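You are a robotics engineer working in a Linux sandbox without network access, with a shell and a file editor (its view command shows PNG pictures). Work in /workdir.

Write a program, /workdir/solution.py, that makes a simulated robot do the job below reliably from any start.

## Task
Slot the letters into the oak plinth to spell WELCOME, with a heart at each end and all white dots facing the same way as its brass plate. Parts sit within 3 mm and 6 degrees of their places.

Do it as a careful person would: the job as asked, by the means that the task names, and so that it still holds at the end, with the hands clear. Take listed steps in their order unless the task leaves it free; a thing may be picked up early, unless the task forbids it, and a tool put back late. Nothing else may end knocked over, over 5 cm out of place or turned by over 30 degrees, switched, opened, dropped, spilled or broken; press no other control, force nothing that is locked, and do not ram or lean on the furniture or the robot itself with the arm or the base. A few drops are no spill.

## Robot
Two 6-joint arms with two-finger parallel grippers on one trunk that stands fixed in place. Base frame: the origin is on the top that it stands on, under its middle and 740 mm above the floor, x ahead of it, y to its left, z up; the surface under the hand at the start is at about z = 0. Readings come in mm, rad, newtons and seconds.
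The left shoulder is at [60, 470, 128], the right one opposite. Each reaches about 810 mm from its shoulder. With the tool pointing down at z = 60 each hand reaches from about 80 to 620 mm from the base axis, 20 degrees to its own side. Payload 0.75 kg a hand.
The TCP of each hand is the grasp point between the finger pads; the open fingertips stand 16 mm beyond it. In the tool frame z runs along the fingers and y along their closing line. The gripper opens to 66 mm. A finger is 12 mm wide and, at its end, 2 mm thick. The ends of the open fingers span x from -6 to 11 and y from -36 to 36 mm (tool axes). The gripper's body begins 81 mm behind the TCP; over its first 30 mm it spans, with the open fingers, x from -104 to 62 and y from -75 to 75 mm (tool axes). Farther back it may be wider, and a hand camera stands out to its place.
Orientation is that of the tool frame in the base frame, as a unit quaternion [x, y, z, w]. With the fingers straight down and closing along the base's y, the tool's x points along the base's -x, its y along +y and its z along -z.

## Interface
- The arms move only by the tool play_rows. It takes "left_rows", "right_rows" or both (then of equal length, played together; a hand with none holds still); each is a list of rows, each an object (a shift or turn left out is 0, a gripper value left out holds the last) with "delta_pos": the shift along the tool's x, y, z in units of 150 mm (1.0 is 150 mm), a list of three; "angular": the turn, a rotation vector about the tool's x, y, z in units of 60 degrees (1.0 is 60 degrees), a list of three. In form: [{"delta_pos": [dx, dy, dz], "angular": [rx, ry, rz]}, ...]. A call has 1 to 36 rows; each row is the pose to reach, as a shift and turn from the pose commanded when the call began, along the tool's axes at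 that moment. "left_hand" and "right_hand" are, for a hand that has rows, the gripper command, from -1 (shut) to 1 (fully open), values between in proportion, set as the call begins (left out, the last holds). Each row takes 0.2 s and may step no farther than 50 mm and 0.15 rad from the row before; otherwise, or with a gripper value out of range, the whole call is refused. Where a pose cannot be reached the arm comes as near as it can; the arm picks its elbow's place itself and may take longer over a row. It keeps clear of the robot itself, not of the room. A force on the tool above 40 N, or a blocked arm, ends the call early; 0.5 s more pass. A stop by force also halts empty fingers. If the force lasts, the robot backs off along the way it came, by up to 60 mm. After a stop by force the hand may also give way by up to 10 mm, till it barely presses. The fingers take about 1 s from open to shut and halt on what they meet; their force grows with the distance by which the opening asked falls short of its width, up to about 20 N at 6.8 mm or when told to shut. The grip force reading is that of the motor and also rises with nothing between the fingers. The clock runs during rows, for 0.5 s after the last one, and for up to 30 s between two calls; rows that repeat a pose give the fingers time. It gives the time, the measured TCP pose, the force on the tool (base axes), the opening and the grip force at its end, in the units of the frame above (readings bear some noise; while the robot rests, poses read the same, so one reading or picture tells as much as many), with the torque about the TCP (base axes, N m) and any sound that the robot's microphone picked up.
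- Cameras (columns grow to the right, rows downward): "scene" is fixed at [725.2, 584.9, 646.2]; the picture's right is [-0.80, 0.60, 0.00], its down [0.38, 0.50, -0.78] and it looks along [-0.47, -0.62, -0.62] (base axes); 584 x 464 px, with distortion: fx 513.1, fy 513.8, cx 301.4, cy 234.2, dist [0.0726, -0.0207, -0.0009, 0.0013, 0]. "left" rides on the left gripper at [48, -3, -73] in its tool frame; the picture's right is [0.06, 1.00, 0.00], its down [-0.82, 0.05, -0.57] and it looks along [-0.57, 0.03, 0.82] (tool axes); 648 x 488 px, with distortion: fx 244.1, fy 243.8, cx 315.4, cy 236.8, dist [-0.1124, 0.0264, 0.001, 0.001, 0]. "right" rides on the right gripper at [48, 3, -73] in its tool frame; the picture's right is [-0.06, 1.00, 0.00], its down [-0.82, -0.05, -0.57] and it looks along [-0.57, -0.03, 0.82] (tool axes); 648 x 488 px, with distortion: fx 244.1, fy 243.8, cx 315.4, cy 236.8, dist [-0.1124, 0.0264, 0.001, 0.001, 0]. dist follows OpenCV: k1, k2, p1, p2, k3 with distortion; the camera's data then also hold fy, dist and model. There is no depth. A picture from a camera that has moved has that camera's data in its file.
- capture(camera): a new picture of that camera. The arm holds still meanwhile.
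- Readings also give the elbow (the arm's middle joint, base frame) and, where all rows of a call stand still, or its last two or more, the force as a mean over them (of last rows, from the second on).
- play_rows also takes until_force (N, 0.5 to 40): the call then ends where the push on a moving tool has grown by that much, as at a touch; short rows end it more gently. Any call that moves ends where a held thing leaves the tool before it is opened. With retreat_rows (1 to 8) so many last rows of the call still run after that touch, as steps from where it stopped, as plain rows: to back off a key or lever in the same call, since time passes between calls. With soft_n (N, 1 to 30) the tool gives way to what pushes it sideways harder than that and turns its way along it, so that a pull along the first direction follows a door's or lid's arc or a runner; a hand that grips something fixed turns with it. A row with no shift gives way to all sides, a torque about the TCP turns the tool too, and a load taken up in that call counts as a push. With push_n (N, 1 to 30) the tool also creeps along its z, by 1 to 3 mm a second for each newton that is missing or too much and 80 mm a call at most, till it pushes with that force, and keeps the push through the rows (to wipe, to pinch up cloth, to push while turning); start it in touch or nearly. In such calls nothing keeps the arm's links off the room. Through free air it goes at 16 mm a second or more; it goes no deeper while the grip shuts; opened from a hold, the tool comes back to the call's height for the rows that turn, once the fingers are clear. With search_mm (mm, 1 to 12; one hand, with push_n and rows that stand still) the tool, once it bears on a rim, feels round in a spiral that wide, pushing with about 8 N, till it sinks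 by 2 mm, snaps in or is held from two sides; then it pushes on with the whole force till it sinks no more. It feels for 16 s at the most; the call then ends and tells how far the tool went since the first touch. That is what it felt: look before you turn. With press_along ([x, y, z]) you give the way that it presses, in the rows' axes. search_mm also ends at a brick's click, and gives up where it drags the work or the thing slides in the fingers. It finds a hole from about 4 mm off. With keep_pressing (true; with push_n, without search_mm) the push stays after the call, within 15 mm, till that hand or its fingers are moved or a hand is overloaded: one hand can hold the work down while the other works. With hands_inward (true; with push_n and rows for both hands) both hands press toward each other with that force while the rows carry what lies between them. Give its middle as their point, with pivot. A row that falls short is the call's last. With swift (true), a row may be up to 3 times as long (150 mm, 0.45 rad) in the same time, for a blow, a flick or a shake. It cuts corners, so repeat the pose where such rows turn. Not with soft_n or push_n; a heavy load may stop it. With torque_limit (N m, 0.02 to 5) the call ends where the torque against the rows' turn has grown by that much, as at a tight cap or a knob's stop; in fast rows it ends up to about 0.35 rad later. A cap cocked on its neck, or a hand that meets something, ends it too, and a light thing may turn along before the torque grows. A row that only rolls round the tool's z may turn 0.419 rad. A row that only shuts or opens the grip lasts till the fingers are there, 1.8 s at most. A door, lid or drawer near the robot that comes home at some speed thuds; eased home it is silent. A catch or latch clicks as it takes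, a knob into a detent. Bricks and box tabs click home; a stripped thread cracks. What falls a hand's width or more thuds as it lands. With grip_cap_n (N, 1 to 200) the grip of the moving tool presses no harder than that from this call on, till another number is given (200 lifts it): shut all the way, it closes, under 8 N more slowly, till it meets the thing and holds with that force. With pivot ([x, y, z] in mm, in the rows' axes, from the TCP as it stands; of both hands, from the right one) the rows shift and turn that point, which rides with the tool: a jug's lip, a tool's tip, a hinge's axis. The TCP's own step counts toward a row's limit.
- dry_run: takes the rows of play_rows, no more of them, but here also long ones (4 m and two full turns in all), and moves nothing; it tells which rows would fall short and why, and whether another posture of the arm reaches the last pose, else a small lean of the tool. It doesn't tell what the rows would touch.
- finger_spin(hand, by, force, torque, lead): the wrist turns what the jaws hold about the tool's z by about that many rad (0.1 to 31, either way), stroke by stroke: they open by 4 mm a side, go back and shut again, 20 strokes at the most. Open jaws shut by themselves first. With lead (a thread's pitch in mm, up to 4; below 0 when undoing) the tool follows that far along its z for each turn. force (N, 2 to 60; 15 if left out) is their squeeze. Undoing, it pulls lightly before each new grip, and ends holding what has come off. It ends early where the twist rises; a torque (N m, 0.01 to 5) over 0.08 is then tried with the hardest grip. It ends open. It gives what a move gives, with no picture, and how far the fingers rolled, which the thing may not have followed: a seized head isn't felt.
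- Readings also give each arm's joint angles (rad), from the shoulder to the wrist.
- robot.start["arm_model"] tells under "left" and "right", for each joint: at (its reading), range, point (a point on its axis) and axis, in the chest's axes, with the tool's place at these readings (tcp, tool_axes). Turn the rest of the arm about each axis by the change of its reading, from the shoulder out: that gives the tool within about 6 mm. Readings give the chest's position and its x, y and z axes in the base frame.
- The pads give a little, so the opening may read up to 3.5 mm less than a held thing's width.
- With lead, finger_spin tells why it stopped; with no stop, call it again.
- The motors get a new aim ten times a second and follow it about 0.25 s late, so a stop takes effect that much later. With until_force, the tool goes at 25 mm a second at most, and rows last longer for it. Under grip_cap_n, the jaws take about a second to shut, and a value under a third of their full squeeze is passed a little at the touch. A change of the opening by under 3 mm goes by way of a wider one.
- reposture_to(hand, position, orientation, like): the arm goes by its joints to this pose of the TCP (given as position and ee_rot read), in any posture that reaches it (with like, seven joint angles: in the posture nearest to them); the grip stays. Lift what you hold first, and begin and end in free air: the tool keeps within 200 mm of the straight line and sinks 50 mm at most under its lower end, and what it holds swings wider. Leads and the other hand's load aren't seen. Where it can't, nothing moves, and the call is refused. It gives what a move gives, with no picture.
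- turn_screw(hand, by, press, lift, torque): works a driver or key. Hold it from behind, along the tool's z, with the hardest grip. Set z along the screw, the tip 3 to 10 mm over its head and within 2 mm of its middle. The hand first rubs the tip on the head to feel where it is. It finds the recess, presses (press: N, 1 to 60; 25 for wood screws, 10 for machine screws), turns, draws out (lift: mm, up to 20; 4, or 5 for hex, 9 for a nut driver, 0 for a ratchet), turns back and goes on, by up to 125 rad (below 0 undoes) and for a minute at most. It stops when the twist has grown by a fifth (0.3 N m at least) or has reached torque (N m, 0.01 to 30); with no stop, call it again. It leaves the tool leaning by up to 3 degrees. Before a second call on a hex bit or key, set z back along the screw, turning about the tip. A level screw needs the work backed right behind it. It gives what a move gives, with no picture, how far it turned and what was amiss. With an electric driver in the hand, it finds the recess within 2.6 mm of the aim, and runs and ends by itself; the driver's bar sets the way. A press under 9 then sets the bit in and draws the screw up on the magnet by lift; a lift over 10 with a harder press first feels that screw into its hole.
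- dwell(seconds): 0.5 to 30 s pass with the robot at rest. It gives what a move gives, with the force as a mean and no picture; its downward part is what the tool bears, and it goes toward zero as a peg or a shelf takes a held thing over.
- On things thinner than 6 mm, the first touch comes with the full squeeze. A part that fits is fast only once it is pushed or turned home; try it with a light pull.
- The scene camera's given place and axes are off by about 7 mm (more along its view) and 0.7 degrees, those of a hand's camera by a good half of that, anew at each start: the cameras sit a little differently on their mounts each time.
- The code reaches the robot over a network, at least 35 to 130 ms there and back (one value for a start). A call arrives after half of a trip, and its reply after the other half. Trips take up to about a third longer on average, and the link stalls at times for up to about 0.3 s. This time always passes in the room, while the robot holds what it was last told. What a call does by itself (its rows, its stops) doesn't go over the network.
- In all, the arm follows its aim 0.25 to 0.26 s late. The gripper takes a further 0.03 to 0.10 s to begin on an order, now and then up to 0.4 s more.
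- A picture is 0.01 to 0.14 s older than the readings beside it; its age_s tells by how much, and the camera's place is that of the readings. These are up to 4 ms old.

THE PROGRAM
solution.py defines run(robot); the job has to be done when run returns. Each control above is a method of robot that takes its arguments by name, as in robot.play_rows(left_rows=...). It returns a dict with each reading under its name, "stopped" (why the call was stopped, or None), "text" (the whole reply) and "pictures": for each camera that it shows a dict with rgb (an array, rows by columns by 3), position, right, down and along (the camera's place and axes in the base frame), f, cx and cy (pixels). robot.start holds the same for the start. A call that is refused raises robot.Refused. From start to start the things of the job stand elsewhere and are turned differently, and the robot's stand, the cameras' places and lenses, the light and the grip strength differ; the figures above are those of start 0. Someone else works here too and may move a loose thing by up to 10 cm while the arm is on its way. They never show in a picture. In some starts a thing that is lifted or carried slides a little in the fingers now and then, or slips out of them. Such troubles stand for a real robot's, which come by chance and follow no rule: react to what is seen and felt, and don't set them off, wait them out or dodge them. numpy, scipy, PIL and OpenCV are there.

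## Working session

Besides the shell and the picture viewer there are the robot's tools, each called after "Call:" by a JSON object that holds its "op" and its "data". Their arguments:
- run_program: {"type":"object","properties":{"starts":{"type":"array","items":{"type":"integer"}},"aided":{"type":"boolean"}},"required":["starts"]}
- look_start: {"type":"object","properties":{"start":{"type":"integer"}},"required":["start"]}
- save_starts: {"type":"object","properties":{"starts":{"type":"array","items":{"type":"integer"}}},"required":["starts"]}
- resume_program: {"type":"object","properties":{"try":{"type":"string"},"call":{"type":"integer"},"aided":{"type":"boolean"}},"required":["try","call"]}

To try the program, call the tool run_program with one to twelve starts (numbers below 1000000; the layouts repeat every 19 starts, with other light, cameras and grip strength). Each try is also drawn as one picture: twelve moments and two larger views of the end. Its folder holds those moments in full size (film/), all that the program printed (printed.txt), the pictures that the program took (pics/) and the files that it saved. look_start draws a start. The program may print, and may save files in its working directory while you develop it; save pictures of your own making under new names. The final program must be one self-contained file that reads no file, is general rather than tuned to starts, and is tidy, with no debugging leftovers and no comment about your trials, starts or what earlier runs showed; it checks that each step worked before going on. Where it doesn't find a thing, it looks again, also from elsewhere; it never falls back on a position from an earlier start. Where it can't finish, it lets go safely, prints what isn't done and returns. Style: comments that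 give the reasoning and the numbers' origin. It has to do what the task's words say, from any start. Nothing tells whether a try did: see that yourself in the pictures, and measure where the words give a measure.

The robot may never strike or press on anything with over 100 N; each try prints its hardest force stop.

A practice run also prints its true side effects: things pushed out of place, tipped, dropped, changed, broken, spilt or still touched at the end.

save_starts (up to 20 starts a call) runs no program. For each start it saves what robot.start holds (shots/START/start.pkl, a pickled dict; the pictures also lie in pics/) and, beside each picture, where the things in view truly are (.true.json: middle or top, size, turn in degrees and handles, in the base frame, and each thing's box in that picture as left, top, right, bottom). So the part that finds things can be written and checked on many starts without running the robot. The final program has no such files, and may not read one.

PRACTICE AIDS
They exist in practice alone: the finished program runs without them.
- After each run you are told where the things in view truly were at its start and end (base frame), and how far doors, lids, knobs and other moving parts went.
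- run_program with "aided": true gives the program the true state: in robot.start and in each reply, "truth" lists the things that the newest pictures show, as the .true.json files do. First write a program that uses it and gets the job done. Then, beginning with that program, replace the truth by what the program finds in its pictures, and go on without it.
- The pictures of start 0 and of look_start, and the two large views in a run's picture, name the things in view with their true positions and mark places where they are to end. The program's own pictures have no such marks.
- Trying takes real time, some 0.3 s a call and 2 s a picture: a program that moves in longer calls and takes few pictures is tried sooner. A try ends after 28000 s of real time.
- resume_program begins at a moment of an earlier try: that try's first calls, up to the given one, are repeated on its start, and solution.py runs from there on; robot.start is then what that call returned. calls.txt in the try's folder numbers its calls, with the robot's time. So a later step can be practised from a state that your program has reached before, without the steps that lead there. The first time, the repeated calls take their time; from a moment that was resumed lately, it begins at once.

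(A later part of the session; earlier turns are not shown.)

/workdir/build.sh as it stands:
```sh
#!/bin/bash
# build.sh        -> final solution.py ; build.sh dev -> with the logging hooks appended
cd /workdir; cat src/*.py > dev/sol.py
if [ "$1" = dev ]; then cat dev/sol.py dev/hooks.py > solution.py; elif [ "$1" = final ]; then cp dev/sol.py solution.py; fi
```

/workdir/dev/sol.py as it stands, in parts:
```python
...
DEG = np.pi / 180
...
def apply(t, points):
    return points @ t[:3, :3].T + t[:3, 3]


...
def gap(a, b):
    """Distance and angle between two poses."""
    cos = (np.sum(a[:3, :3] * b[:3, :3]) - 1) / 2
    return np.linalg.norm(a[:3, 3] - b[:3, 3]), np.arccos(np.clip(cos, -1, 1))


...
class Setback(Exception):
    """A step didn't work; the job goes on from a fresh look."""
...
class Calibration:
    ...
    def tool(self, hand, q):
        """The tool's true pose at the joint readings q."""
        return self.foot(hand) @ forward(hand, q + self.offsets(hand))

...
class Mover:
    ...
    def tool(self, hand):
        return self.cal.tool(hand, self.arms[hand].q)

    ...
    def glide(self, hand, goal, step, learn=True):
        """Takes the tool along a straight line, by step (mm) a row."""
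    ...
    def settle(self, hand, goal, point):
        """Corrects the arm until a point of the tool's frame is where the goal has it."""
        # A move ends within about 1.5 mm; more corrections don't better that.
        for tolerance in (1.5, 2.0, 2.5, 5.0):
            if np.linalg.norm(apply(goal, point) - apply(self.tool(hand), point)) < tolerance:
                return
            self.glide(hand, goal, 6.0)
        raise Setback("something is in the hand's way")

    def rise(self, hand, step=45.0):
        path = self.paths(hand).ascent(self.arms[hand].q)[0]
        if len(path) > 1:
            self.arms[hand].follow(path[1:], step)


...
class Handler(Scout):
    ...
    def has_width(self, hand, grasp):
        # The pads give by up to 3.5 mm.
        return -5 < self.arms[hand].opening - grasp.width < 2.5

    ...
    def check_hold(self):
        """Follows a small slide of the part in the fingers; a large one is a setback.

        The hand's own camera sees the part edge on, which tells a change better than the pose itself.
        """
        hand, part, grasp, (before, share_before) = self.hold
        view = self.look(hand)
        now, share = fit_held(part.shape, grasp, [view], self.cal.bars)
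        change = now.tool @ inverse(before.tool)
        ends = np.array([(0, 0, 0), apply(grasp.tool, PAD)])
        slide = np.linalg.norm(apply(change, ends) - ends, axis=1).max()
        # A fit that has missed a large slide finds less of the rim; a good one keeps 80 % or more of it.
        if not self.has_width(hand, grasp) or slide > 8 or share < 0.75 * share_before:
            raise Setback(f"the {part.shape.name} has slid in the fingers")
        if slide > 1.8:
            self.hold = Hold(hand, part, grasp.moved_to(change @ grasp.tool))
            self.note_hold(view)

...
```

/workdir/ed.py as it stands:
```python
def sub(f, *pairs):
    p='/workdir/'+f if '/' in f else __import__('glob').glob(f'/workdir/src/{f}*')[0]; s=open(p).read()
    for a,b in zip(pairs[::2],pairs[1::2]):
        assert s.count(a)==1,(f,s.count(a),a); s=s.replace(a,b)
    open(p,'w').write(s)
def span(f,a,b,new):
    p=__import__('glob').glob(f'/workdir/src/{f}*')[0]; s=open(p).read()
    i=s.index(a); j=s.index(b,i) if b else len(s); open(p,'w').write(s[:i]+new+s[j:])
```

```bash
cd /workdir; cat > /tmp/e.py <<'E'
from ed import *
sub('88', '''        # A fit that has missed a large slide finds less of the rim; a good one keeps 80 % or more of it.
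        if not self.has_width(hand, grasp) or slide > 8 or share < 0.75 * share_before:
            raise Setback(f"the {part.shape.name} has slid in the fingers")
        if slide > 1.8:
''', '''        # The fit itself wavers by under 1.8 mm.  One that has missed a large slide finds less of the rim.
        moved = slide > 1.8
        missed = share < (0.85 if moved else 0.75) * share_before
        if not self.has_width(hand, grasp) or missed or slide > 8 or gap(now.tool, before.tool)[1] > 6 * DEG:
            raise Setback(f"the {part.shape.name} has slid in the fingers")
        if moved:
''')
span('84', '''        # A move ends within about''', '''    def rise(''', '''        def miss():
            return np.linalg.norm(apply(goal, point) - apply(self.tool(hand), point))

        # A move ends within about 1.5 mm, and the bevel takes up 2.5 mm.
        for tolerance in (1.5, 2.0, 2.5, 3.0):
            if miss() < tolerance:
                return
            self.glide(hand, goal, 6.0)
        if miss() > 6:
            raise Setback("something is in the hand's way")

''')
E
PYTHONPATH=. python /tmp/e.py; ./build.sh dev; cat src/70*.py src/72*.py src/75*.py src/80*.py
```

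```text
# ---------------------------------------------------------------------------
# What the arms must keep clear of
# ---------------------------------------------------------------------------

# The table ends about 700 mm to either side, and a wall may stand right there.
SIDE_LIMIT = 665.0
FRONT_LIMIT = 780.0
TRUNK_RADIUS = 48.0
# An arm's base: the plate's radius and height, then the column's.
PLATE, COLUMN = (118.0, 9.0), (72.0, 190.0)
LINK_RADIUS = 36.0
PARK = np.array([0.0, -0.2, 1.45, 0.0, 1.75, 0.0])


def box_distance(local, half):
    beyond = np.abs(local) - half
    return np.linalg.norm(np.maximum(beyond, 0), axis=-1) + np.minimum(beyond.max(-1), 0)


def robot_clearance(points):
    """How far points are from the trunk and the arms' bases."""
    x, y, z = np.moveaxis(points, -1, 0)
    from_waist = np.hypot(x - SHOULDER["left"][0], np.abs(y) - SHOULDER["left"][1])
    return np.minimum.reduce([np.hypot(x, y) - TRUNK_RADIUS]
                             + [np.maximum(from_waist - radius, z - top) for radius, top in (PLATE, COLUMN)])


def fixed_clearance(points):
    """How far points are from the table, the room's sides and the robot."""
    x, y, z = np.moveaxis(points, -1, 0)
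    return np.minimum.reduce([z, SIDE_LIMIT - np.abs(y), FRONT_LIMIT - x, robot_clearance(points)])


class Obstacles:
    """The fixed things, and the boxes of some bars and parts."""

    def __init__(self, things):
        boxes = [thing.box() for thing in things]
        self.poses = np.array([at for at, _ in boxes]).reshape(-1, 4, 4)
        self.halves = np.array([half for _, half in boxes]).reshape(-1, 3)

    def box_clearance(self, points, enough=40.0):
        """How far each point is from the nearest box, up to enough."""
        middle = points.mean(0)
        reach = np.linalg.norm(points - middle, axis=1).max() + enough
        out = np.full(len(points), enough)
        offsets = np.einsum("ni,nij->nj", middle - self.poses[:, :3, 3], self.poses[:, :3, :3])
        near = box_distance(offsets, self.halves) < reach
        for at, half in zip(self.poses[near], self.halves[near]):
            out = np.minimum(out, box_distance((points - at[:3, 3]) @ at[:3, :3], half))
        return out

    def clearance(self, points):
        return np.minimum(self.box_clearance(points), fixed_clearance(points)).min()

    def arm_clearance(self, hand, q, tool):
        """The room round the gripper's body and the links, also from the arm's own upper arm."""
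        joints = chain(hand, q)[1]
        shoulder, elbow, wrist = joints[1:4]
        kink = shoulder + rot_z(MIRROR[hand] * q[0]) @ rot_y(q[1]) @ (UPPER_ARM * UP)
        body = apply(tool, BODY_POINTS)
        upper = unit(kink - shoulder)
        along = ((body - shoulder) @ upper).clip(0, UPPER_ARM[2])
        own = np.linalg.norm(body - shoulder - along[:, None] * upper, axis=1).min()
        links = np.r_[np.linspace(wrist, elbow, 4), [kink]]
        spare = np.minimum(self.box_clearance(links, 80.0), fixed_clearance(links)).min()
        return min(self.clearance(body), min(own, spare) - LINK_RADIUS)


# ---------------------------------------------------------------------------
# Ways to hold a part
# ---------------------------------------------------------------------------

# The fingers touch with their last 12 mm; this is the middle of that patch in the tool's frame.
PAD = np.array([2.5, 0.0, 9.0])
FINGERTIP = np.array([3.0, 0.0, 16.0])
PAD_POINTS = np.array([(x, 0, z) for x in (-4, -2, 0, 2, 4) for z in (-5, -2.5, 0, 2.5, 5)])
# The open fingers stand this far off a part on each side: as a rule, and where things are crowded.
WIDE_GAP, NARROW_GAP = 8.0, 4.5
# Where a part has two narrow sides that are parallel or nearly so, besides its collar: x, z and the width there.
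SIDES = {"W": [(0, 50, 43.6), (0, 72, 50.8)], "E": [(-2.5, 49.3, 32.2), (0, 73.5, 37.2)],
         "L": [(-12.9, 45, 11.4), (-12.9, 65, 11.4)], "C": [(-17, 49, 11.3)], "O": [(0, 49, 45)],
         "M": [(0, 35, 48), (0, 55, 48), (0, 72, 48)], "heart": [(0, 48, 49)]}


class Grasp:
    """The tool's pose in a part's frame, and the part's width between the fingers."""

    def __init__(self, tool, width, cost=0.0):
        self.tool, self.width, self.cost = tool, width, cost
        self.by_faces = abs(tool[1, 1]) > 0.7

    def opening(self, finger_gap):
        return min(self.width + 2 * finger_gap, FULL_OPENING)

    def moved_to(self, tool):
        return Grasp(tool, self.width, self.cost)

    def as_closed(self, tool):
        """The grasp that results if the fingers shut at this pose: they centre the part and turn it square to them."""
        closing = self.tool[:3, 1]
        pad = apply(tool, PAD)
        pad -= closing * ((pad - apply(self.tool, PAD)) @ closing)
        return self.moved_to(pad_pose(closing, unit(tool[:3, 2] - closing * (tool[:3, 2] @ closing)), pad))


def pad_pose(closing, along, at):
    rot = np.array([np.cross(closing, along), closing, along]).T
    return pose(rot, at - rot @ PAD)


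def face_grasps(shape):
    """Grasps on the two faces from all round the outline, at the best spot in each of nine zones."""
    spots = Shape.lift(shape.grid(2.0, PAINT), [0])
    # Any lower, the fingertips would meet the plinth.
    spots = spots[spots[:, 2] > 26]
    zones = 3 * np.digitize(spots[:, 2], (40, 60)) + np.digitize(spots[:, 0], (-12, 12))
    for angle in np.arange(0, 360, 15) * DEG:
        along = np.array([np.sin(angle), 0, -np.cos(angle)])
        patches = spots[:, None] + PAD_POINTS @ pad_pose([0, 1, 0], along, PAD)[:3, :3].T
        bare, slid = ((shape.lookup(shape.labels, (patches + UP * slide)[..., ::2]) == 0).mean(1) for slide in (0, 6))
        # The pads should keep their hold if the part slides down a little.  Near the tenon and over it,
        # a push on the tenon has least leverage.
        costs = 5 * bare + 2 * slid + 0.4 * (spots[:, 0] / 17) ** 2 + spots[:, 2] / 80
        for zone in np.unique(zones[bare < 0.3]):
            best = np.argmin(np.where((zones == zone) & (bare < 0.3), costs, np.inf))
            for flip in (1, -1):
                yield Grasp(pad_pose([0, flip, 0], along, spots[best]), 2 * HALF_THICK, costs[best])


def side_grasps(shape):
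    """Grasps on the narrow sides, which alone can take a part that lies on its face."""
    for x, z, width in SIDES.get(shape.name, []) + [(0, 17.3, 48)]:
        for angle in np.arange(-90, 91, 7.5) * DEG:
            along = np.array([0, np.sin(angle), -np.cos(angle)])
            # Off the middle by 4 mm, the fingertips stay clear of a table under the far face.
            at = np.array([x, -4 * np.clip(angle / (30 * DEG), -1, 1), z])
            for flip in (1, -1):
                yield Grasp(pad_pose([flip, 0, 0], along, at), width, 2.5 if z < COLLAR_TOP else 1.5)


def touches(part):
    """The shut fingertips set on the upper face of a lying part, as grasps of no width."""
    shape, slope = part.shape, part.pose[2, 1]
    spots = shape.grid(6.0, PAINT)
    spots = spots[shape.lookup(shape.paint_depth, spots) > 3.5]
    for spot in Shape.lift(spots, [np.sign(slope) * HALF_THICK])[::2] if abs(slope) > 0.6 else ():
        for yaw, tilt in itertools.product(range(0, 360, 30), (0, -25, 25)):
            tool = aimed_tool(yaw, tilt, apply(part.pose, spot)) @ pose(at=-FINGERTIP)
            yield Grasp(inverse(part.pose) @ tool, 0.0, np.linalg.norm(spot - shape.weight_at) / 20)


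def fits(shape, grasp):
    """Whether the open fingers and the gripper's body are clear of the part itself."""
    return (shape.clearance(apply(grasp.tool, finger_points(grasp.opening(WIDE_GAP)))).min() > 4
            and shape.clearance(apply(grasp.tool, BODY_POINTS)).min() > 10)


GRASPS = {name: [grasp for grasp in (*face_grasps(shape), *side_grasps(shape)) if fits(shape, grasp)]
          for name, shape in SHAPES.items()}


# ---------------------------------------------------------------------------
# Paths.  The hand comes to every place from straight above, and crosses the
# table only at a height where nothing stands.
# ---------------------------------------------------------------------------

# The tallest thing is a letter in the plinth, at 95 mm.
CRUISE = 122.0
# The first stretch above a place must be exactly upright, to clear a socket.
STRAIGHT = 30.0
# The least room left round the fingers, and how much more the gripper's body gets, as it is known less well.
MARGIN, BODY_DOUBT = 3.0, 4.0


class Paths:
    """Paths for one hand among obstacles.  A load is given as points in the tool's frame."""

    def __init__(self, cal, hand, things, openings, load=np.zeros((0, 3))):
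        self.cal, self.hand = cal, hand
        self.obstacles = Obstacles(things)
        self.fingers, self.load = np.concatenate([finger_points(opening) for opening in openings]), load

    def room(self, q):
        """The clearance of fingers and arm."""
        tool = self.cal.tool(self.hand, q)
        return min(self.obstacles.clearance(apply(tool, self.fingers)),
                   self.obstacles.arm_clearance(self.hand, q, tool) - BODY_DOUBT)

    def load_room(self, q):
        points = apply(self.cal.tool(self.hand, q), self.load)
        return self.obstacles.clearance(points) if len(points) else np.inf

    def lowest(self, q):
        return apply(self.cal.tool(self.hand, q), np.r_[self.fingers, BODY_POINTS, self.load])[:, 2].min()

    def ascent(self, q, height=CRUISE):
        """From q straight up to that height, and the length of the straight part.

        Where the arm is too short for that, it goes on by its shoulder alone.
        """
        rises = np.arange(0, height - self.lowest(q) + 10, 10.0)
        tools = np.array([shifted(self.cal.tool(self.hand, q), UP * rise) for rise in rises[1:]]).reshape(-1, 4, 4)
        upward = self.cal.joints(self.hand, tools)
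        path = [q] + list(upward[np.cumsum(strain(upward)) < np.inf])
        straight = 10.0 * (len(path) - 1) if len(path) < len(rises) else np.inf
        while self.lowest(path[-1]) < height and len(path) < len(rises) + 4:
            path.append(path[-1] - [0, 0.02, 0, 0, 0, 0])
        return path, straight

    def shaft_room(self, q, loaded, upright=STRAIGHT):
        """The least clearance on the way up from q; the load counts once it is out of its socket."""
        path, straight = self.ascent(q)
        if straight < upright:
            return -np.inf
        return min([self.room(q) for q in path[::2]] + [self.load_room(q) for q in path[2::2] if loaded])

    def route(self, start, goal):
        """Three paths: up, across and down; or None."""
        for height, by in ((CRUISE, []), (CRUISE + 50, []), (CRUISE, [PARK]), (CRUISE + 110, [])):
            up, down = self.ascent(start, height)[0], self.ascent(goal, height)[0][::-1]
            across = subdivide(self.hand, [up[-1]] + by + [down[0]], 25.0)
            rooms = [min(self.room(q), self.load_room(q), self.lowest(q) - CRUISE + 25) for q in across]
            # Close to the trunk or to its own base the arm may stay as close as it is at the ends.
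            if min(rooms) > min(12, rooms[0] - 2, rooms[-1] - 2):
                return up[1:], by + down[:1], down[1:]
        return None


# ---------------------------------------------------------------------------
# Planning how a part gets to its socket.  An option is (cost, hand, grasp).
# ---------------------------------------------------------------------------

Step = namedtuple("Step", "cost hand grasp opening to seats socket", defaults=[None])


def leaning(tools):
    """The cost of the tool's lean, 1 at 35 degrees; infinite where the gripper would touch the table."""
    lean = np.arccos(np.clip(-tools[..., 2, 2], -1, 1))
    heights = tools[..., 2, :3] @ OUTPOSTS.T + tools[..., 2, 3:]
    clear = np.all(heights > MARGIN + np.array([0, 0, BODY_DOUBT, BODY_DOUBT]), -1) & (lean < 80 * DEG)
    return np.where(clear, (lean / (35 * DEG)) ** 2, np.inf)


class Planner:
    """Finds the next step for a part.

    The step goes to the seat if one grasp serves at both ends.  Otherwise the part is stood on
    the table, where the other hand or another grasp can take it on.  If even that can't be
    done, it is laid down where it can be stood up from.
    """

    # What a further step is worth in the costs of grasps.
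    DETOUR = 4.0

    def __init__(self, cal, arms, others, part, finger_gap, failures=()):
        """failures: the steps that have gone wrong with this part."""
        self.cal, self.arms, self.others, self.part, self.shape = cal, arms, others, part, part.shape
        self.finger_gap, self.failures = finger_gap, failures

    def next_step(self, seat, held=None, regrasp=False):
        """held: the hand and the grasp, if the part is in a hand already; regrasp: that grasp shall not seat it."""
        grasps, upright = GRASPS[self.shape.name], self.shape.rests[0]
        source = None if held else self.part.pose
        picks = [(0.0, *held)] if held else self.options(source, grasps)
        steps = [None if regrasp else self.direct(picks, source, seat)]
        if not steps[0] or steps[0].cost > 2 * self.DETOUR:
            seatings = self.options(seat, [grasp for grasp in grasps if grasp.by_faces])
            steps.append(self.relay(picks, source, upright, seatings, seat))
        if not any(steps):
            standings = [(grasp.cost / 2 + leaning(grasp.tool), hand, grasp) for grasp in grasps for hand in HANDS]
            steps = [self.relay(picks, source, rest, standings, None) for rest in self.shape.steady_rests]
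        return min(filter(None, steps), key=lambda step: step.cost, default=None)

    def last_resort(self, hand, grasp):
        """A step that lets a held part down on a free spot just as it hangs under the upright tool."""
        hanging = pose(rot_y(np.pi)) @ inverse(grasp.tool)
        points = apply(hanging, self.shape.hull_points)
        hanging = shifted(hanging, -np.r_[points.mean(0)[:2], min(points[:, 2].min(), -FINGER[0, 0] - 2 * MARGIN)])
        return self.relay([(0.0, hand, grasp)], None, hanging, [(0.0, hand, grasp)], None)

    def drag(self):
        """A step that draws a lying part, which offers no grasp where it is, to where it has more room."""
        source, obstacles = self.part.pose, Obstacles(self.others)
        points = apply(source, self.shape.edge_at[::3])
        ends = []
        for way in (rot_z(yaw)[0] for yaw in np.arange(0, 360, 22.5) * DEG):
            least = None
            for length in range(0, 101, 10):
                moved = points + length * way
                rooms = obstacles.box_clearance(moved).min(), fixed_clearance(moved + 150 * UP).min()
                least = np.minimum(rooms, 3) - 1 if least is None else least
                if np.any(rooms < least):
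                    break
                end = shifted(source, length * way)
                tried = sum(gap(step.to, end)[0] < 25 for step in self.failures)
                if length >= 30:
                    ends.append((self.crowding(moved).max() + length / 100 + 2 * tried, end))
        options = sorted(self.options(source, touches(self.part)), key=lambda option: option[0])
        for _, end in sorted(ends, key=lambda end: end[0])[:12]:
            for cost, hand, grasp in options[:60]:
                if all(self.reach(hand, grasp, at) < np.inf and self.tightness(hand, grasp, at) < np.inf
                       for at in (end, between(source, end, 0.5), source)):
                    return self.step(cost, hand, grasp, end, False)
        return None

    def step(self, cost, hand, grasp, to, seats):
        return Step(cost, hand, grasp, grasp.opening(self.finger_gap), to, seats)

    def reach(self, hand, grasp, poses):
        """The cost, obstacles aside, of a grasp at a pose of the part or at each of an array of poses."""
        tools = poses @ grasp.tool
        return grasp.cost / 2 + leaning(tools) + sum(strain(self.cal.joints(hand, pose(at=UP * rise) @ tools)) / 2
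                                                     for rise in (0, STRAIGHT))

    def tightness(self, hand, grasp, at, whole=True, loaded=False):
        """The cost of the narrowest clearance on the whole way down to a grasp, or only at its end."""
        load = apply(inverse(grasp.tool), self.shape.edge_at[::3])
        # Open fingers may straddle a neighbour that the shut ones would graze.
        paths = Paths(self.cal, hand, self.others, [grasp.opening(self.finger_gap), grasp.width], load)
        q = self.cal.joints(hand, at @ grasp.tool)
        room = paths.room(q)
        if whole and room > MARGIN:
            room = paths.shaft_room(q, loaded)
        if whole and room > MARGIN and robot_clearance(apply(at @ grasp.tool, np.r_[paths.fingers, BODY_POINTS])).min() < 50:
            # The question is put for a pose 5 mm lower, as no move ends just where it should.
            lower = self.cal.joints(hand, shifted(at @ grasp.tool, -5 * UP))
            room *= strain(lower) < np.inf and self.arms[hand].may_follow(paths.ascent(lower)[0][::-1])
        return (max(10 - room, 0) / 5) ** 2 if room > MARGIN else np.inf

    def mistrust(self, hand, grasp):
        """The cost of coming from within 20 degrees of the way by which a step has failed."""
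        return 2.0 * sum(step.hand == hand and step.grasp.tool[:3, 2] @ grasp.tool[:3, 2] > np.cos(20 * DEG)
                         for step in self.failures)

    def options(self, at, grasps):
        found = []
        for grasp in grasps:
            for hand in HANDS if leaning(at @ grasp.tool) < np.inf else ():
                cost = self.reach(hand, grasp, at) + self.mistrust(hand, grasp)
                if cost < np.inf:
                    found.append((cost + self.tightness(hand, grasp, at, whole=False), hand, grasp))
        return [option for option in found if option[0] < np.inf]

    def direct(self, picks, source, seat):
        best = None
        bounds = [(cost + self.reach(hand, grasp, seat), hand, grasp) for cost, hand, grasp in picks if grasp.by_faces]
        for cost, hand, grasp in sorted(bounds, key=lambda option: option[0]):
            if cost < (best.cost if best else np.inf):
                cost += self.tightness(hand, grasp, seat, loaded=True)
            if cost < (best.cost if best else np.inf) and (source is None or self.tightness(hand, grasp, source) < np.inf):
                best = self.step(cost, hand, grasp, seat, True)
        return best

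    def shortlist(self, options, rest, end, loaded):
        """Of the options that serve on a rest and at their other end, the cheapest for each lean and height."""
        kept = {}
        for cost, hand, grasp in sorted(options, key=lambda option: option[0]):
            kind = (hand, apply(grasp.tool, PAD)[2] // 20, *np.round(grasp.tool[:3, :3].ravel(), 2))
            if kind not in kept and cost + leaning(rest @ grasp.tool) < np.inf:
                if end is None or self.tightness(hand, grasp, end, loaded=loaded) < np.inf:
                    kept[kind] = (cost, hand, grasp)
        return list(kept.values())

    def elbow_room(self, spots):
        """How far spots on the table are from other things; a hand needs 50 mm more beside the robot."""
        return np.minimum(Obstacles(self.others).box_clearance(spots, 90.0), fixed_clearance(spots + 150 * UP) - 50)

    def crowding(self, spots, radius=0.0):
        """The cost of leaving a part at spots.  The middle of the table is seen best and is within easy reach."""
        room = self.elbow_room(spots) - radius
        return (np.maximum(45 - room, 0) / 25) ** 2 + (np.linalg.norm(spots - [280, 0, 0], axis=1) / 450) ** 2

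    def free_poses(self, rest):
        """Poses on the table with room round them, and their costs."""
        spots = np.array([(x, y, 0.0) for x in range(140, 561, 30) for y in range(-510, 511, 30)])
        radius = np.linalg.norm(apply(rest, self.shape.hull_points)[:, :2], axis=1).max()
        spots = spots[self.elbow_room(spots) > radius + 8]
        yaws = np.arange(0, 360, 15) * DEG
        poses = np.array([pose(rot_z(yaw), spot) for spot in spots for yaw in yaws]).reshape(-1, 4, 4)
        return poses @ rest, np.repeat(self.crowding(spots, radius), len(yaws))

    def relay(self, picks, source, rest, onward, seat):
        """A step to a pose on the table from which one of the onward options can take the part."""
        picks = self.shortlist(picks, rest, source, False)
        onward = self.shortlist(onward, rest, seat, True) if picks else []
        poses, crowding = self.free_poses(rest)
        if not (onward and len(poses)):
            return None
        puts, takes = (np.transpose([cost + self.reach(hand, grasp, poses) for cost, hand, grasp in options])
                       for options in (picks, onward))
        bounds = self.DETOUR + crowding + puts.min(1) + takes.min(1)
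        best = None
        for k in np.argsort(bounds)[:300]:
            if bounds[k] >= (best.cost - 0.5 if best else np.inf):
                break
            cost, (_, hand, grasp) = self.cheapest(picks, puts[k], poses[k])
            if cost < np.inf:
                cost += self.DETOUR + crowding[k] + self.cheapest(onward, takes[k], poses[k])[0]
            if cost < (best.cost if best else np.inf):
                best = self.step(cost, hand, grasp, poses[k], False)
        return best

    def cheapest(self, options, bounds, at):
        """Of the few options that look cheapest at a pose, the one that is so among the obstacles, and its cost."""
        least, best = np.inf, options[0]
        for k in np.argsort(bounds)[:8]:
            cost = bounds[k] + self.tightness(*options[k][1:], at) if bounds[k] < least - 0.3 else np.inf
            if cost < least:
                least, best = cost, options[k]
        return least, best
```

Call:
{"op": "run_program", "data": {"starts": [96,212,215,209,213,210], "aided": true}}

```text
start 96: the program ran to its end; ended at 616 s after 320 calls; force stops 0; side effects: none; picture: runs/024_start96/film.png
truly, at the start (base frame, mm): oak plinth middle [414.0, -113.0, 15.0], turned 92.0 degrees; dotted heart middle [333.0, -378.0, 31.0], turned 87.0 degrees; dotted double-you letter middle [378.0, 213.0, 40.0], turned -104.0 degrees; dotted ee letter middle [382.0, -427.0, 40.0], turned 59.0 degrees; dotted ell letter middle [218.0, -33.0, 40.0], turned -79.0 degrees; dotted cee letter middle [224.0, -168.0, 40.0], turned 53.0 degrees; dotted oh letter middle [220.0, -101.0, 40.0], turned 105.0 degrees; dotted em letter middle [361.0, -519.0, 40.0], turned -30.0 degrees; dotted ee letter middle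 [200.0, 189.0, 40.0], turned 122.0 degrees; dotted heart middle [285.0, 5.0, 37.0], turned 90.0 degrees; letter holder middle [285.0, 85.0, 10.0], turned 90.0 degrees; dotted tee letter middle [285.0, -265.0, 46.0], turned 90.0 degrees; letter holder middle [285.0, -345.0, 10.0], turned 90.0 degrees
truly, at the end (base frame, mm): oak plinth middle [414.0, -113.0, 15.0], turned 92.0 degrees; dotted heart middle [424.0, -341.0, 47.0], turned 92.0 degrees; dotted double-you letter middle [422.0, -283.0, 56.0], turned 92.0 degrees; dotted ee letter middle [419.0, -226.0, 56.0], turned 93.0 degrees; dotted ell letter middle [417.0, -170.0, 56.0], turned 93.0 degrees; dotted cee letter middle [414.0, -113.0, 56.0], turned 92.0 degrees; dotted oh letter middle [412.0, -55.0, 56.0], turned 93.0 degrees; dotted em letter middle [409.0, 2.0, 56.0], turned 93.0 degrees; dotted ee letter middle [407.0, 57.0, 56.0], turned 92.0 degrees; dotted heart middle [405.0, 116.0, 47.0], turned 93.0 degrees; letter holder middle [285.0, -345.0, 10.0], turned 90.0 degrees; dotted tee letter middle [285.0, -265.0, 46.0], turned 90.0 degrees
Done: all nine parts are seated.

start 212: the program ran to its end; ended at 1103 s after 669 calls; force stops 0; side effects: none; picture: runs/024_start212/film.png
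truly, at the start (base frame, mm): oak plinth middle [437.0, -124.0, 15.0], turned 97.0 degrees; dotted heart middle [117.0, -193.0, 31.0], turned -161.0 degrees; dotted double-you letter middle [401.0, 197.0, 40.0], turned -75.0 degrees; dotted ee letter middle [374.0, -435.0, 9.0], turned 63.0 degrees; dotted ell letter middle [82.0, 58.0, 40.0], turned 75.0 degrees; dotted cee letter middle [285.0, -185.0, 46.0], turned 90.0 degrees; dotted oh letter middle [192.0, -57.0, 23.0], turned 175.0 degrees; dotted em letter middle [175.0, -328.0, 40.0], turned -157.0 degrees; dotted ee letter middle [215.0, 262.0, 9.0], turned -115.0 degrees; dotted heart middle [126.0, -96.0, 31.0], turned 43.0 degrees; letter holder middle [295.0, 96.0, 10.0], turned 87.0 degrees; dotted tee letter middle [285.0, -265.0, 46.0], turned 90.0 degrees; letter holder middle [285.0, -345.0, 10.0], turned 90.0 degrees
truly, at the end (base frame, mm): oak plinth middle [437.0, -124.0, 15.0], turned 97.0 degrees; dotted heart middle [465.0, -350.0, 47.0], turned 97.0 degrees; dotted double-you letter middle [458.0, -294.0, 56.0], turned 97.0 degrees; dotted ee letter middle [451.0, -237.0, 56.0], turned 97.0 degrees; dotted ell letter middle [444.0, -181.0, 56.0], turned 97.0 degrees; dotted cee letter middle [437.0, -124.0, 56.0], turned 97.0 degrees; dotted oh letter middle [431.0, -67.0, 56.0], turned 97.0 degrees; dotted em letter middle [423.0, -11.0, 56.0], turned 97.0 degrees; dotted ee letter middle [417.0, 46.0, 56.0], turned 97.0 degrees; dotted heart middle [409.0, 102.0, 47.0], turned 97.0 degrees; letter holder middle [285.0, -345.0, 10.0], turned 90.0 degrees; dotted tee letter middle [285.0, -265.0, 46.0], turned 90.0 degrees
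Done: all nine parts are seated.

start 215: the program ran to its end; ended at 654 s after 337 calls; force stops 0; side effects: none; picture: runs/024_start215/film.png
truly, at the start (base frame, mm): oak plinth middle [511.0, -149.0, 15.0], turned 92.0 degrees; dotted heart middle [278.0, -281.0, 31.0], turned 66.0 degrees; dotted double-you letter middle [518.0, 220.0, 40.0], turned -6.0 degrees; dotted ee letter middle [229.0, -322.0, 40.0], turned -81.0 degrees; dotted ell letter middle [151.0, 28.0, 40.0], turned -94.0 degrees; dotted cee letter middle [301.0, -202.0, 40.0], turned -142.0 degrees; dotted oh letter middle [334.0, -27.0, 40.0], turned 91.0 degrees; dotted em letter middle [234.0, -528.0, 40.0], turned -73.0 degrees; dotted ee letter middle [285.0, 243.0, 9.0], turned 58.0 degrees; dotted heart middle [265.0, -75.0, 31.0], turned 144.0 degrees; letter holder middle [385.0, 85.0, 10.0], turned 90.0 degrees; dotted tee letter middle [385.0, -265.0, 46.0], turned 90.0 degrees; letter holder middle [385.0, -345.0, 10.0], turned 90.0 degrees
truly, at the end (base frame, mm): oak plinth middle [511.0, -149.0, 15.0], turned 92.0 degrees; dotted heart middle [520.0, -377.0, 47.0], turned 92.0 degrees; dotted double-you letter middle [518.0, -320.0, 56.0], turned 92.0 degrees; dotted ee letter middle [515.0, -263.0, 56.0], turned 93.0 degrees; dotted ell letter middle [512.0, -206.0, 56.0], turned 92.0 degrees; dotted cee letter middle [511.0, -149.0, 56.0], turned 92.0 degrees; dotted oh letter middle [508.0, -92.0, 56.0], turned 92.0 degrees; dotted em letter middle [506.0, -36.0, 56.0], turned 92.0 degrees; dotted ee letter middle [503.0, 21.0, 56.0], turned 92.0 degrees; dotted heart middle [501.0, 78.0, 47.0], turned 92.0 degrees; letter holder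 middle [385.0, -345.0, 10.0], turned 90.0 degrees; dotted tee letter middle [385.0, -265.0, 46.0], turned 90.0 degrees
Done: all nine parts are seated.

start 209: the program ran to its end; ended at 736 s after 385 calls; force stops 0; side effects: none; picture: runs/024_start209/film.png
truly, at the start (base frame, mm): oak plinth middle [509.0, -91.0, 15.0], turned 80.0 degrees; dotted heart middle [209.0, -197.0, 31.0], turned 31.0 degrees; dotted double-you letter middle [225.0, 197.0, 40.0], turned -56.0 degrees; dotted ee letter middle [231.0, -345.0, 40.0], turned 146.0 degrees; dotted ell letter middle [306.0, 171.0, 40.0], turned -160.0 degrees; dotted cee letter middle [299.0, -167.0, 40.0], turned 160.0 degrees; dotted oh letter middle [239.0, -53.0, 40.0], turned -132.0 degrees; dotted em letter middle [516.0, -433.0, 40.0], turned 71.0 degrees; dotted ee letter middle [460.0, 291.0, 40.0], turned 36.0 degrees; dotted heart middle [264.0, 91.0, 31.0], turned -152.0 degrees; letter holder middle [385.0, 135.0, 10.0], turned 90.0 degrees; dotted tee letter middle [385.0, -215.0, 46.0], turned 90.0 degrees; letter holder middle [385.0, -295.0, 10.0], turned 90.0 degrees
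truly, at the end (base frame, mm): oak plinth middle [511.0, -90.0, 15.0], turned 80.0 degrees; dotted heart middle [469.0, -315.0, 47.0], turned 80.0 degrees; dotted double-you letter middle [480.0, -259.0, 56.0], turned 79.0 degrees; dotted ee letter middle [491.0, -202.0, 56.0], turned 79.0 degrees; dotted ell letter middle [501.0, -147.0, 56.0], turned 80.0 degrees; dotted cee letter middle [511.0, -90.0, 56.0], turned 79.0 degrees; dotted oh letter middle [521.0, -34.0, 56.0], turned 79.0 degrees; dotted em letter middle [532.0, 22.0, 56.0], turned 80.0 degrees; dotted ee letter middle [542.0, 77.0, 56.0], turned 79.0 degrees; dotted heart middle [553.0, 134.0, 47.0], turned 79.0 degrees; letter holder middle [385.0, -295.0, 10.0], turned 90.0 degrees; dotted tee letter middle [385.0, -215.0, 46.0], turned 90.0 degrees
Done: all nine parts are seated.

start 213: the program ran to its end; ended at 582 s after 341 calls; force stops 0; side effects: none; picture: runs/024_start213/film.png
truly, at the start (base frame, mm): oak plinth middle [448.0, -32.0, 15.0], turned 88.0 degrees; dotted heart middle [201.0, -185.0, 31.0], turned 135.0 degrees; dotted double-you letter middle [203.0, 251.0, 40.0], turned 104.0 degrees; dotted ee letter middle [222.0, -354.0, 40.0], turned 36.0 degrees; dotted ell letter middle [191.0, 115.0, 40.0], turned -127.0 degrees; dotted cee letter middle [188.0, -121.0, 40.0], turned 113.0 degrees; dotted oh letter middle [192.0, 33.0, 23.0], turned -14.0 degrees; dotted em letter middle [155.0, -286.0, 40.0], turned 81.0 degrees; dotted ee letter middle [475.0, 304.0, 40.0], turned -142.0 degrees; dotted heart middle [362.0, 79.0, 31.0], turned 39.0 degrees; dotted tee letter middle [285.0, -165.0, 46.0], turned 90.0 degrees; letter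 holder middle [285.0, 185.0, 10.0], turned 90.0 degrees; letter holder middle [285.0, -245.0, 10.0], turned 90.0 degrees
truly, at the end (base frame, mm): oak plinth middle [448.0, -32.0, 15.0], turned 88.0 degrees; dotted heart middle [440.0, -260.0, 47.0], turned 88.0 degrees; dotted double-you letter middle [442.0, -202.0, 56.0], turned 88.0 degrees; dotted ee letter middle [444.0, -146.0, 56.0], turned 88.0 degrees; dotted ell letter middle [446.0, -88.0, 56.0], turned 88.0 degrees; dotted cee letter middle [449.0, -31.0, 56.0], turned 88.0 degrees; dotted oh letter middle [451.0, 26.0, 56.0], turned 87.0 degrees; dotted em letter middle [453.0, 82.0, 56.0], turned 88.0 degrees; dotted ee letter middle [456.0, 139.0, 56.0], turned 88.0 degrees; dotted heart middle [458.0, 196.0, 47.0], turned 88.0 degrees; letter holder middle [285.0, -245.0, 10.0], turned 90.0 degrees; dotted tee letter middle [285.0, -165.0, 46.0], turned 90.0 degrees; letter holder middle [285.0, 185.0, 10.0], turned 90.0 degrees
Done: all nine parts are seated.

start 210: the program ran to its end; ended at 516 s after 282 calls; force stops 0; side effects: none; picture: runs/024_start210/film.png
truly, at the start (base frame, mm): oak plinth middle [414.0, -113.0, 15.0], turned 92.0 degrees; dotted heart middle [333.0, -378.0, 31.0], turned 87.0 degrees; dotted double-you letter middle [378.0, 213.0, 40.0], turned -104.0 degrees; dotted ee letter middle [382.0, -427.0, 40.0], turned 59.0 degrees; dotted ell letter middle [218.0, -33.0, 40.0], turned -79.0 degrees; dotted cee letter middle [224.0, -168.0, 40.0], turned 53.0 degrees; dotted oh letter middle [220.0, -101.0, 40.0], turned 105.0 degrees; dotted em letter middle [361.0, -519.0, 40.0], turned -30.0 degrees; dotted ee letter middle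 [200.0, 189.0, 40.0], turned 122.0 degrees; dotted heart middle [285.0, 5.0, 37.0], turned 90.0 degrees; dotted tee letter middle [285.0, -265.0, 46.0], turned 90.0 degrees; letter holder middle [285.0, 85.0, 10.0], turned 90.0 degrees; letter holder middle [285.0, -345.0, 10.0], turned 90.0 degrees
truly, at the end (base frame, mm): oak plinth middle [414.0, -113.0, 15.0], turned 92.0 degrees; dotted heart middle [424.0, -341.0, 47.0], turned 91.0 degrees; dotted double-you letter middle [421.0, -284.0, 56.0], turned 91.0 degrees; dotted ee letter middle [419.0, -226.0, 56.0], turned 92.0 degrees; dotted ell letter middle [417.0, -170.0, 56.0], turned 92.0 degrees; dotted cee letter middle [414.0, -112.0, 56.0], turned 93.0 degrees; dotted oh letter middle [412.0, -55.0, 56.0], turned 92.0 degrees; dotted em letter middle [410.0, 1.0, 56.0], turned 92.0 degrees; dotted ee letter middle [407.0, 58.0, 56.0], turned 92.0 degrees; dotted heart middle [405.0, 115.0, 47.0], turned 93.0 degrees; letter holder middle [285.0, -345.0, 10.0], turned 90.0 degrees; dotted tee letter middle [285.0, -265.0, 46.0], turned 90.0 degrees
Done: all nine parts are seated.
```

```bash
cd /workdir; ls; wc -l src/*.py; cat build.sh; python dev/sum.py 024 | head -120
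```

```text
build.sh
dev
ed.py
mont.py
pics
runs
shots
solution.py
src
start0
v
    97 src/10_geometry.py
    74 src/20_kinematics.py
   142 src/25_arm.py
   209 src/30_shapes.py
   191 src/40_view.py
   365 src/50_map.py
   104 src/60_fit.py
   282 src/65_parts.py
    69 src/70_room.py
    93 src/72_grasps.py
    52 src/74_held.py
    67 src/75_paths.py
   184 src/80_plan.py
    95 src/84_mover.py
   208 src/86_scout.py
   153 src/88_handler.py
   192 src/90_job.py
  2577 total
#!/bin/bash
# build.sh        -> final solution.py ; build.sh dev -> with the logging hooks appended
cd /workdir; cat src/*.py > dev/sol.py
if [ "$1" = dev ]; then cat dev/sol.py dev/hooks.py > solution.py; elif [ "$1" = final ]; then cp dev/sol.py solution.py; fi
024_start96 SURVEY@57 M->6r O->5r E->7l C->4r ~ [148 C has slid in fingers] m again heart->8l [181 heart has slid in fingers] m again L->3r E->2r W->1l(t) W->1r heart->0r END@320 real 605 

024_start209 SURVEY@46 M->6r w ~ O->5r ~ w f [92 O has slid in fingers] m again(t) O->5r ~ w f [130 O has slid in fingers] m again(t) O->5r E->7l w heart->8l w C->4r L->3l(t) L->3r E->2r W->1l(t) W->1r heart->0r END@385 real 722 

024_start210 SURVEY@51 M->6r E->7l ~ O->5r C->4r heart->8l L->3r E->2r W->1l(t) W->1r mv0 heart->0r ~ ~ END@282 real 511 

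024_start212 SURVEY@57 M->6r ~ E->7lB(t) [94 E has slid in fingers] m again(t) [111 E doesn't look as expected] search E->7l O->5l(t) O->5l(t) [185 O has slid in fingers] m again(t) O->5r C->4r heart->8l L->3l(t) ~ L->3r E->2rB(t) [411 stopped in row 8 (right hand): held thing left t] [413 E has slipped out] search E->2rB(t) ~ [442 E doesn't look as expected] search E->2l(t) [474 E has slid in fingers] m again(t) [483 E has slid in fingers] m again(t) [492 E has slid in fingers] m again(t) [501 E has slid in fingers] m again(t) [510 E has slid in fingers] m again(t) [526 E doesn't look as expected] search E->2l(t) E->2r W->1l(t) W->1r ~ heart->0r [638 heart has slid in fingers] m again ~ END@669 real 1047 

024_start213 SURVEY@46 O->5r [60 O has slid in fingers] m again C->4r [87 C has slid in fingers] m again ~ M->6r(t) M->6l L->3r E->7l ~ E->2r heart->8l ~ ~ ~ W->1r ~ heart->0r ~ END@341 real 560 

024_start215 SURVEY@46 E->7lB(t) [71 E doesn't look as expected] search E->7l M->6r ~ heart->8l O->5r ~ C->4r L->3r ~ E->2r ~ W->1l(t) [268 W has slid in fingers] m again(t) ~ W->1r w heart->0r ~ END@337 real 613 
```

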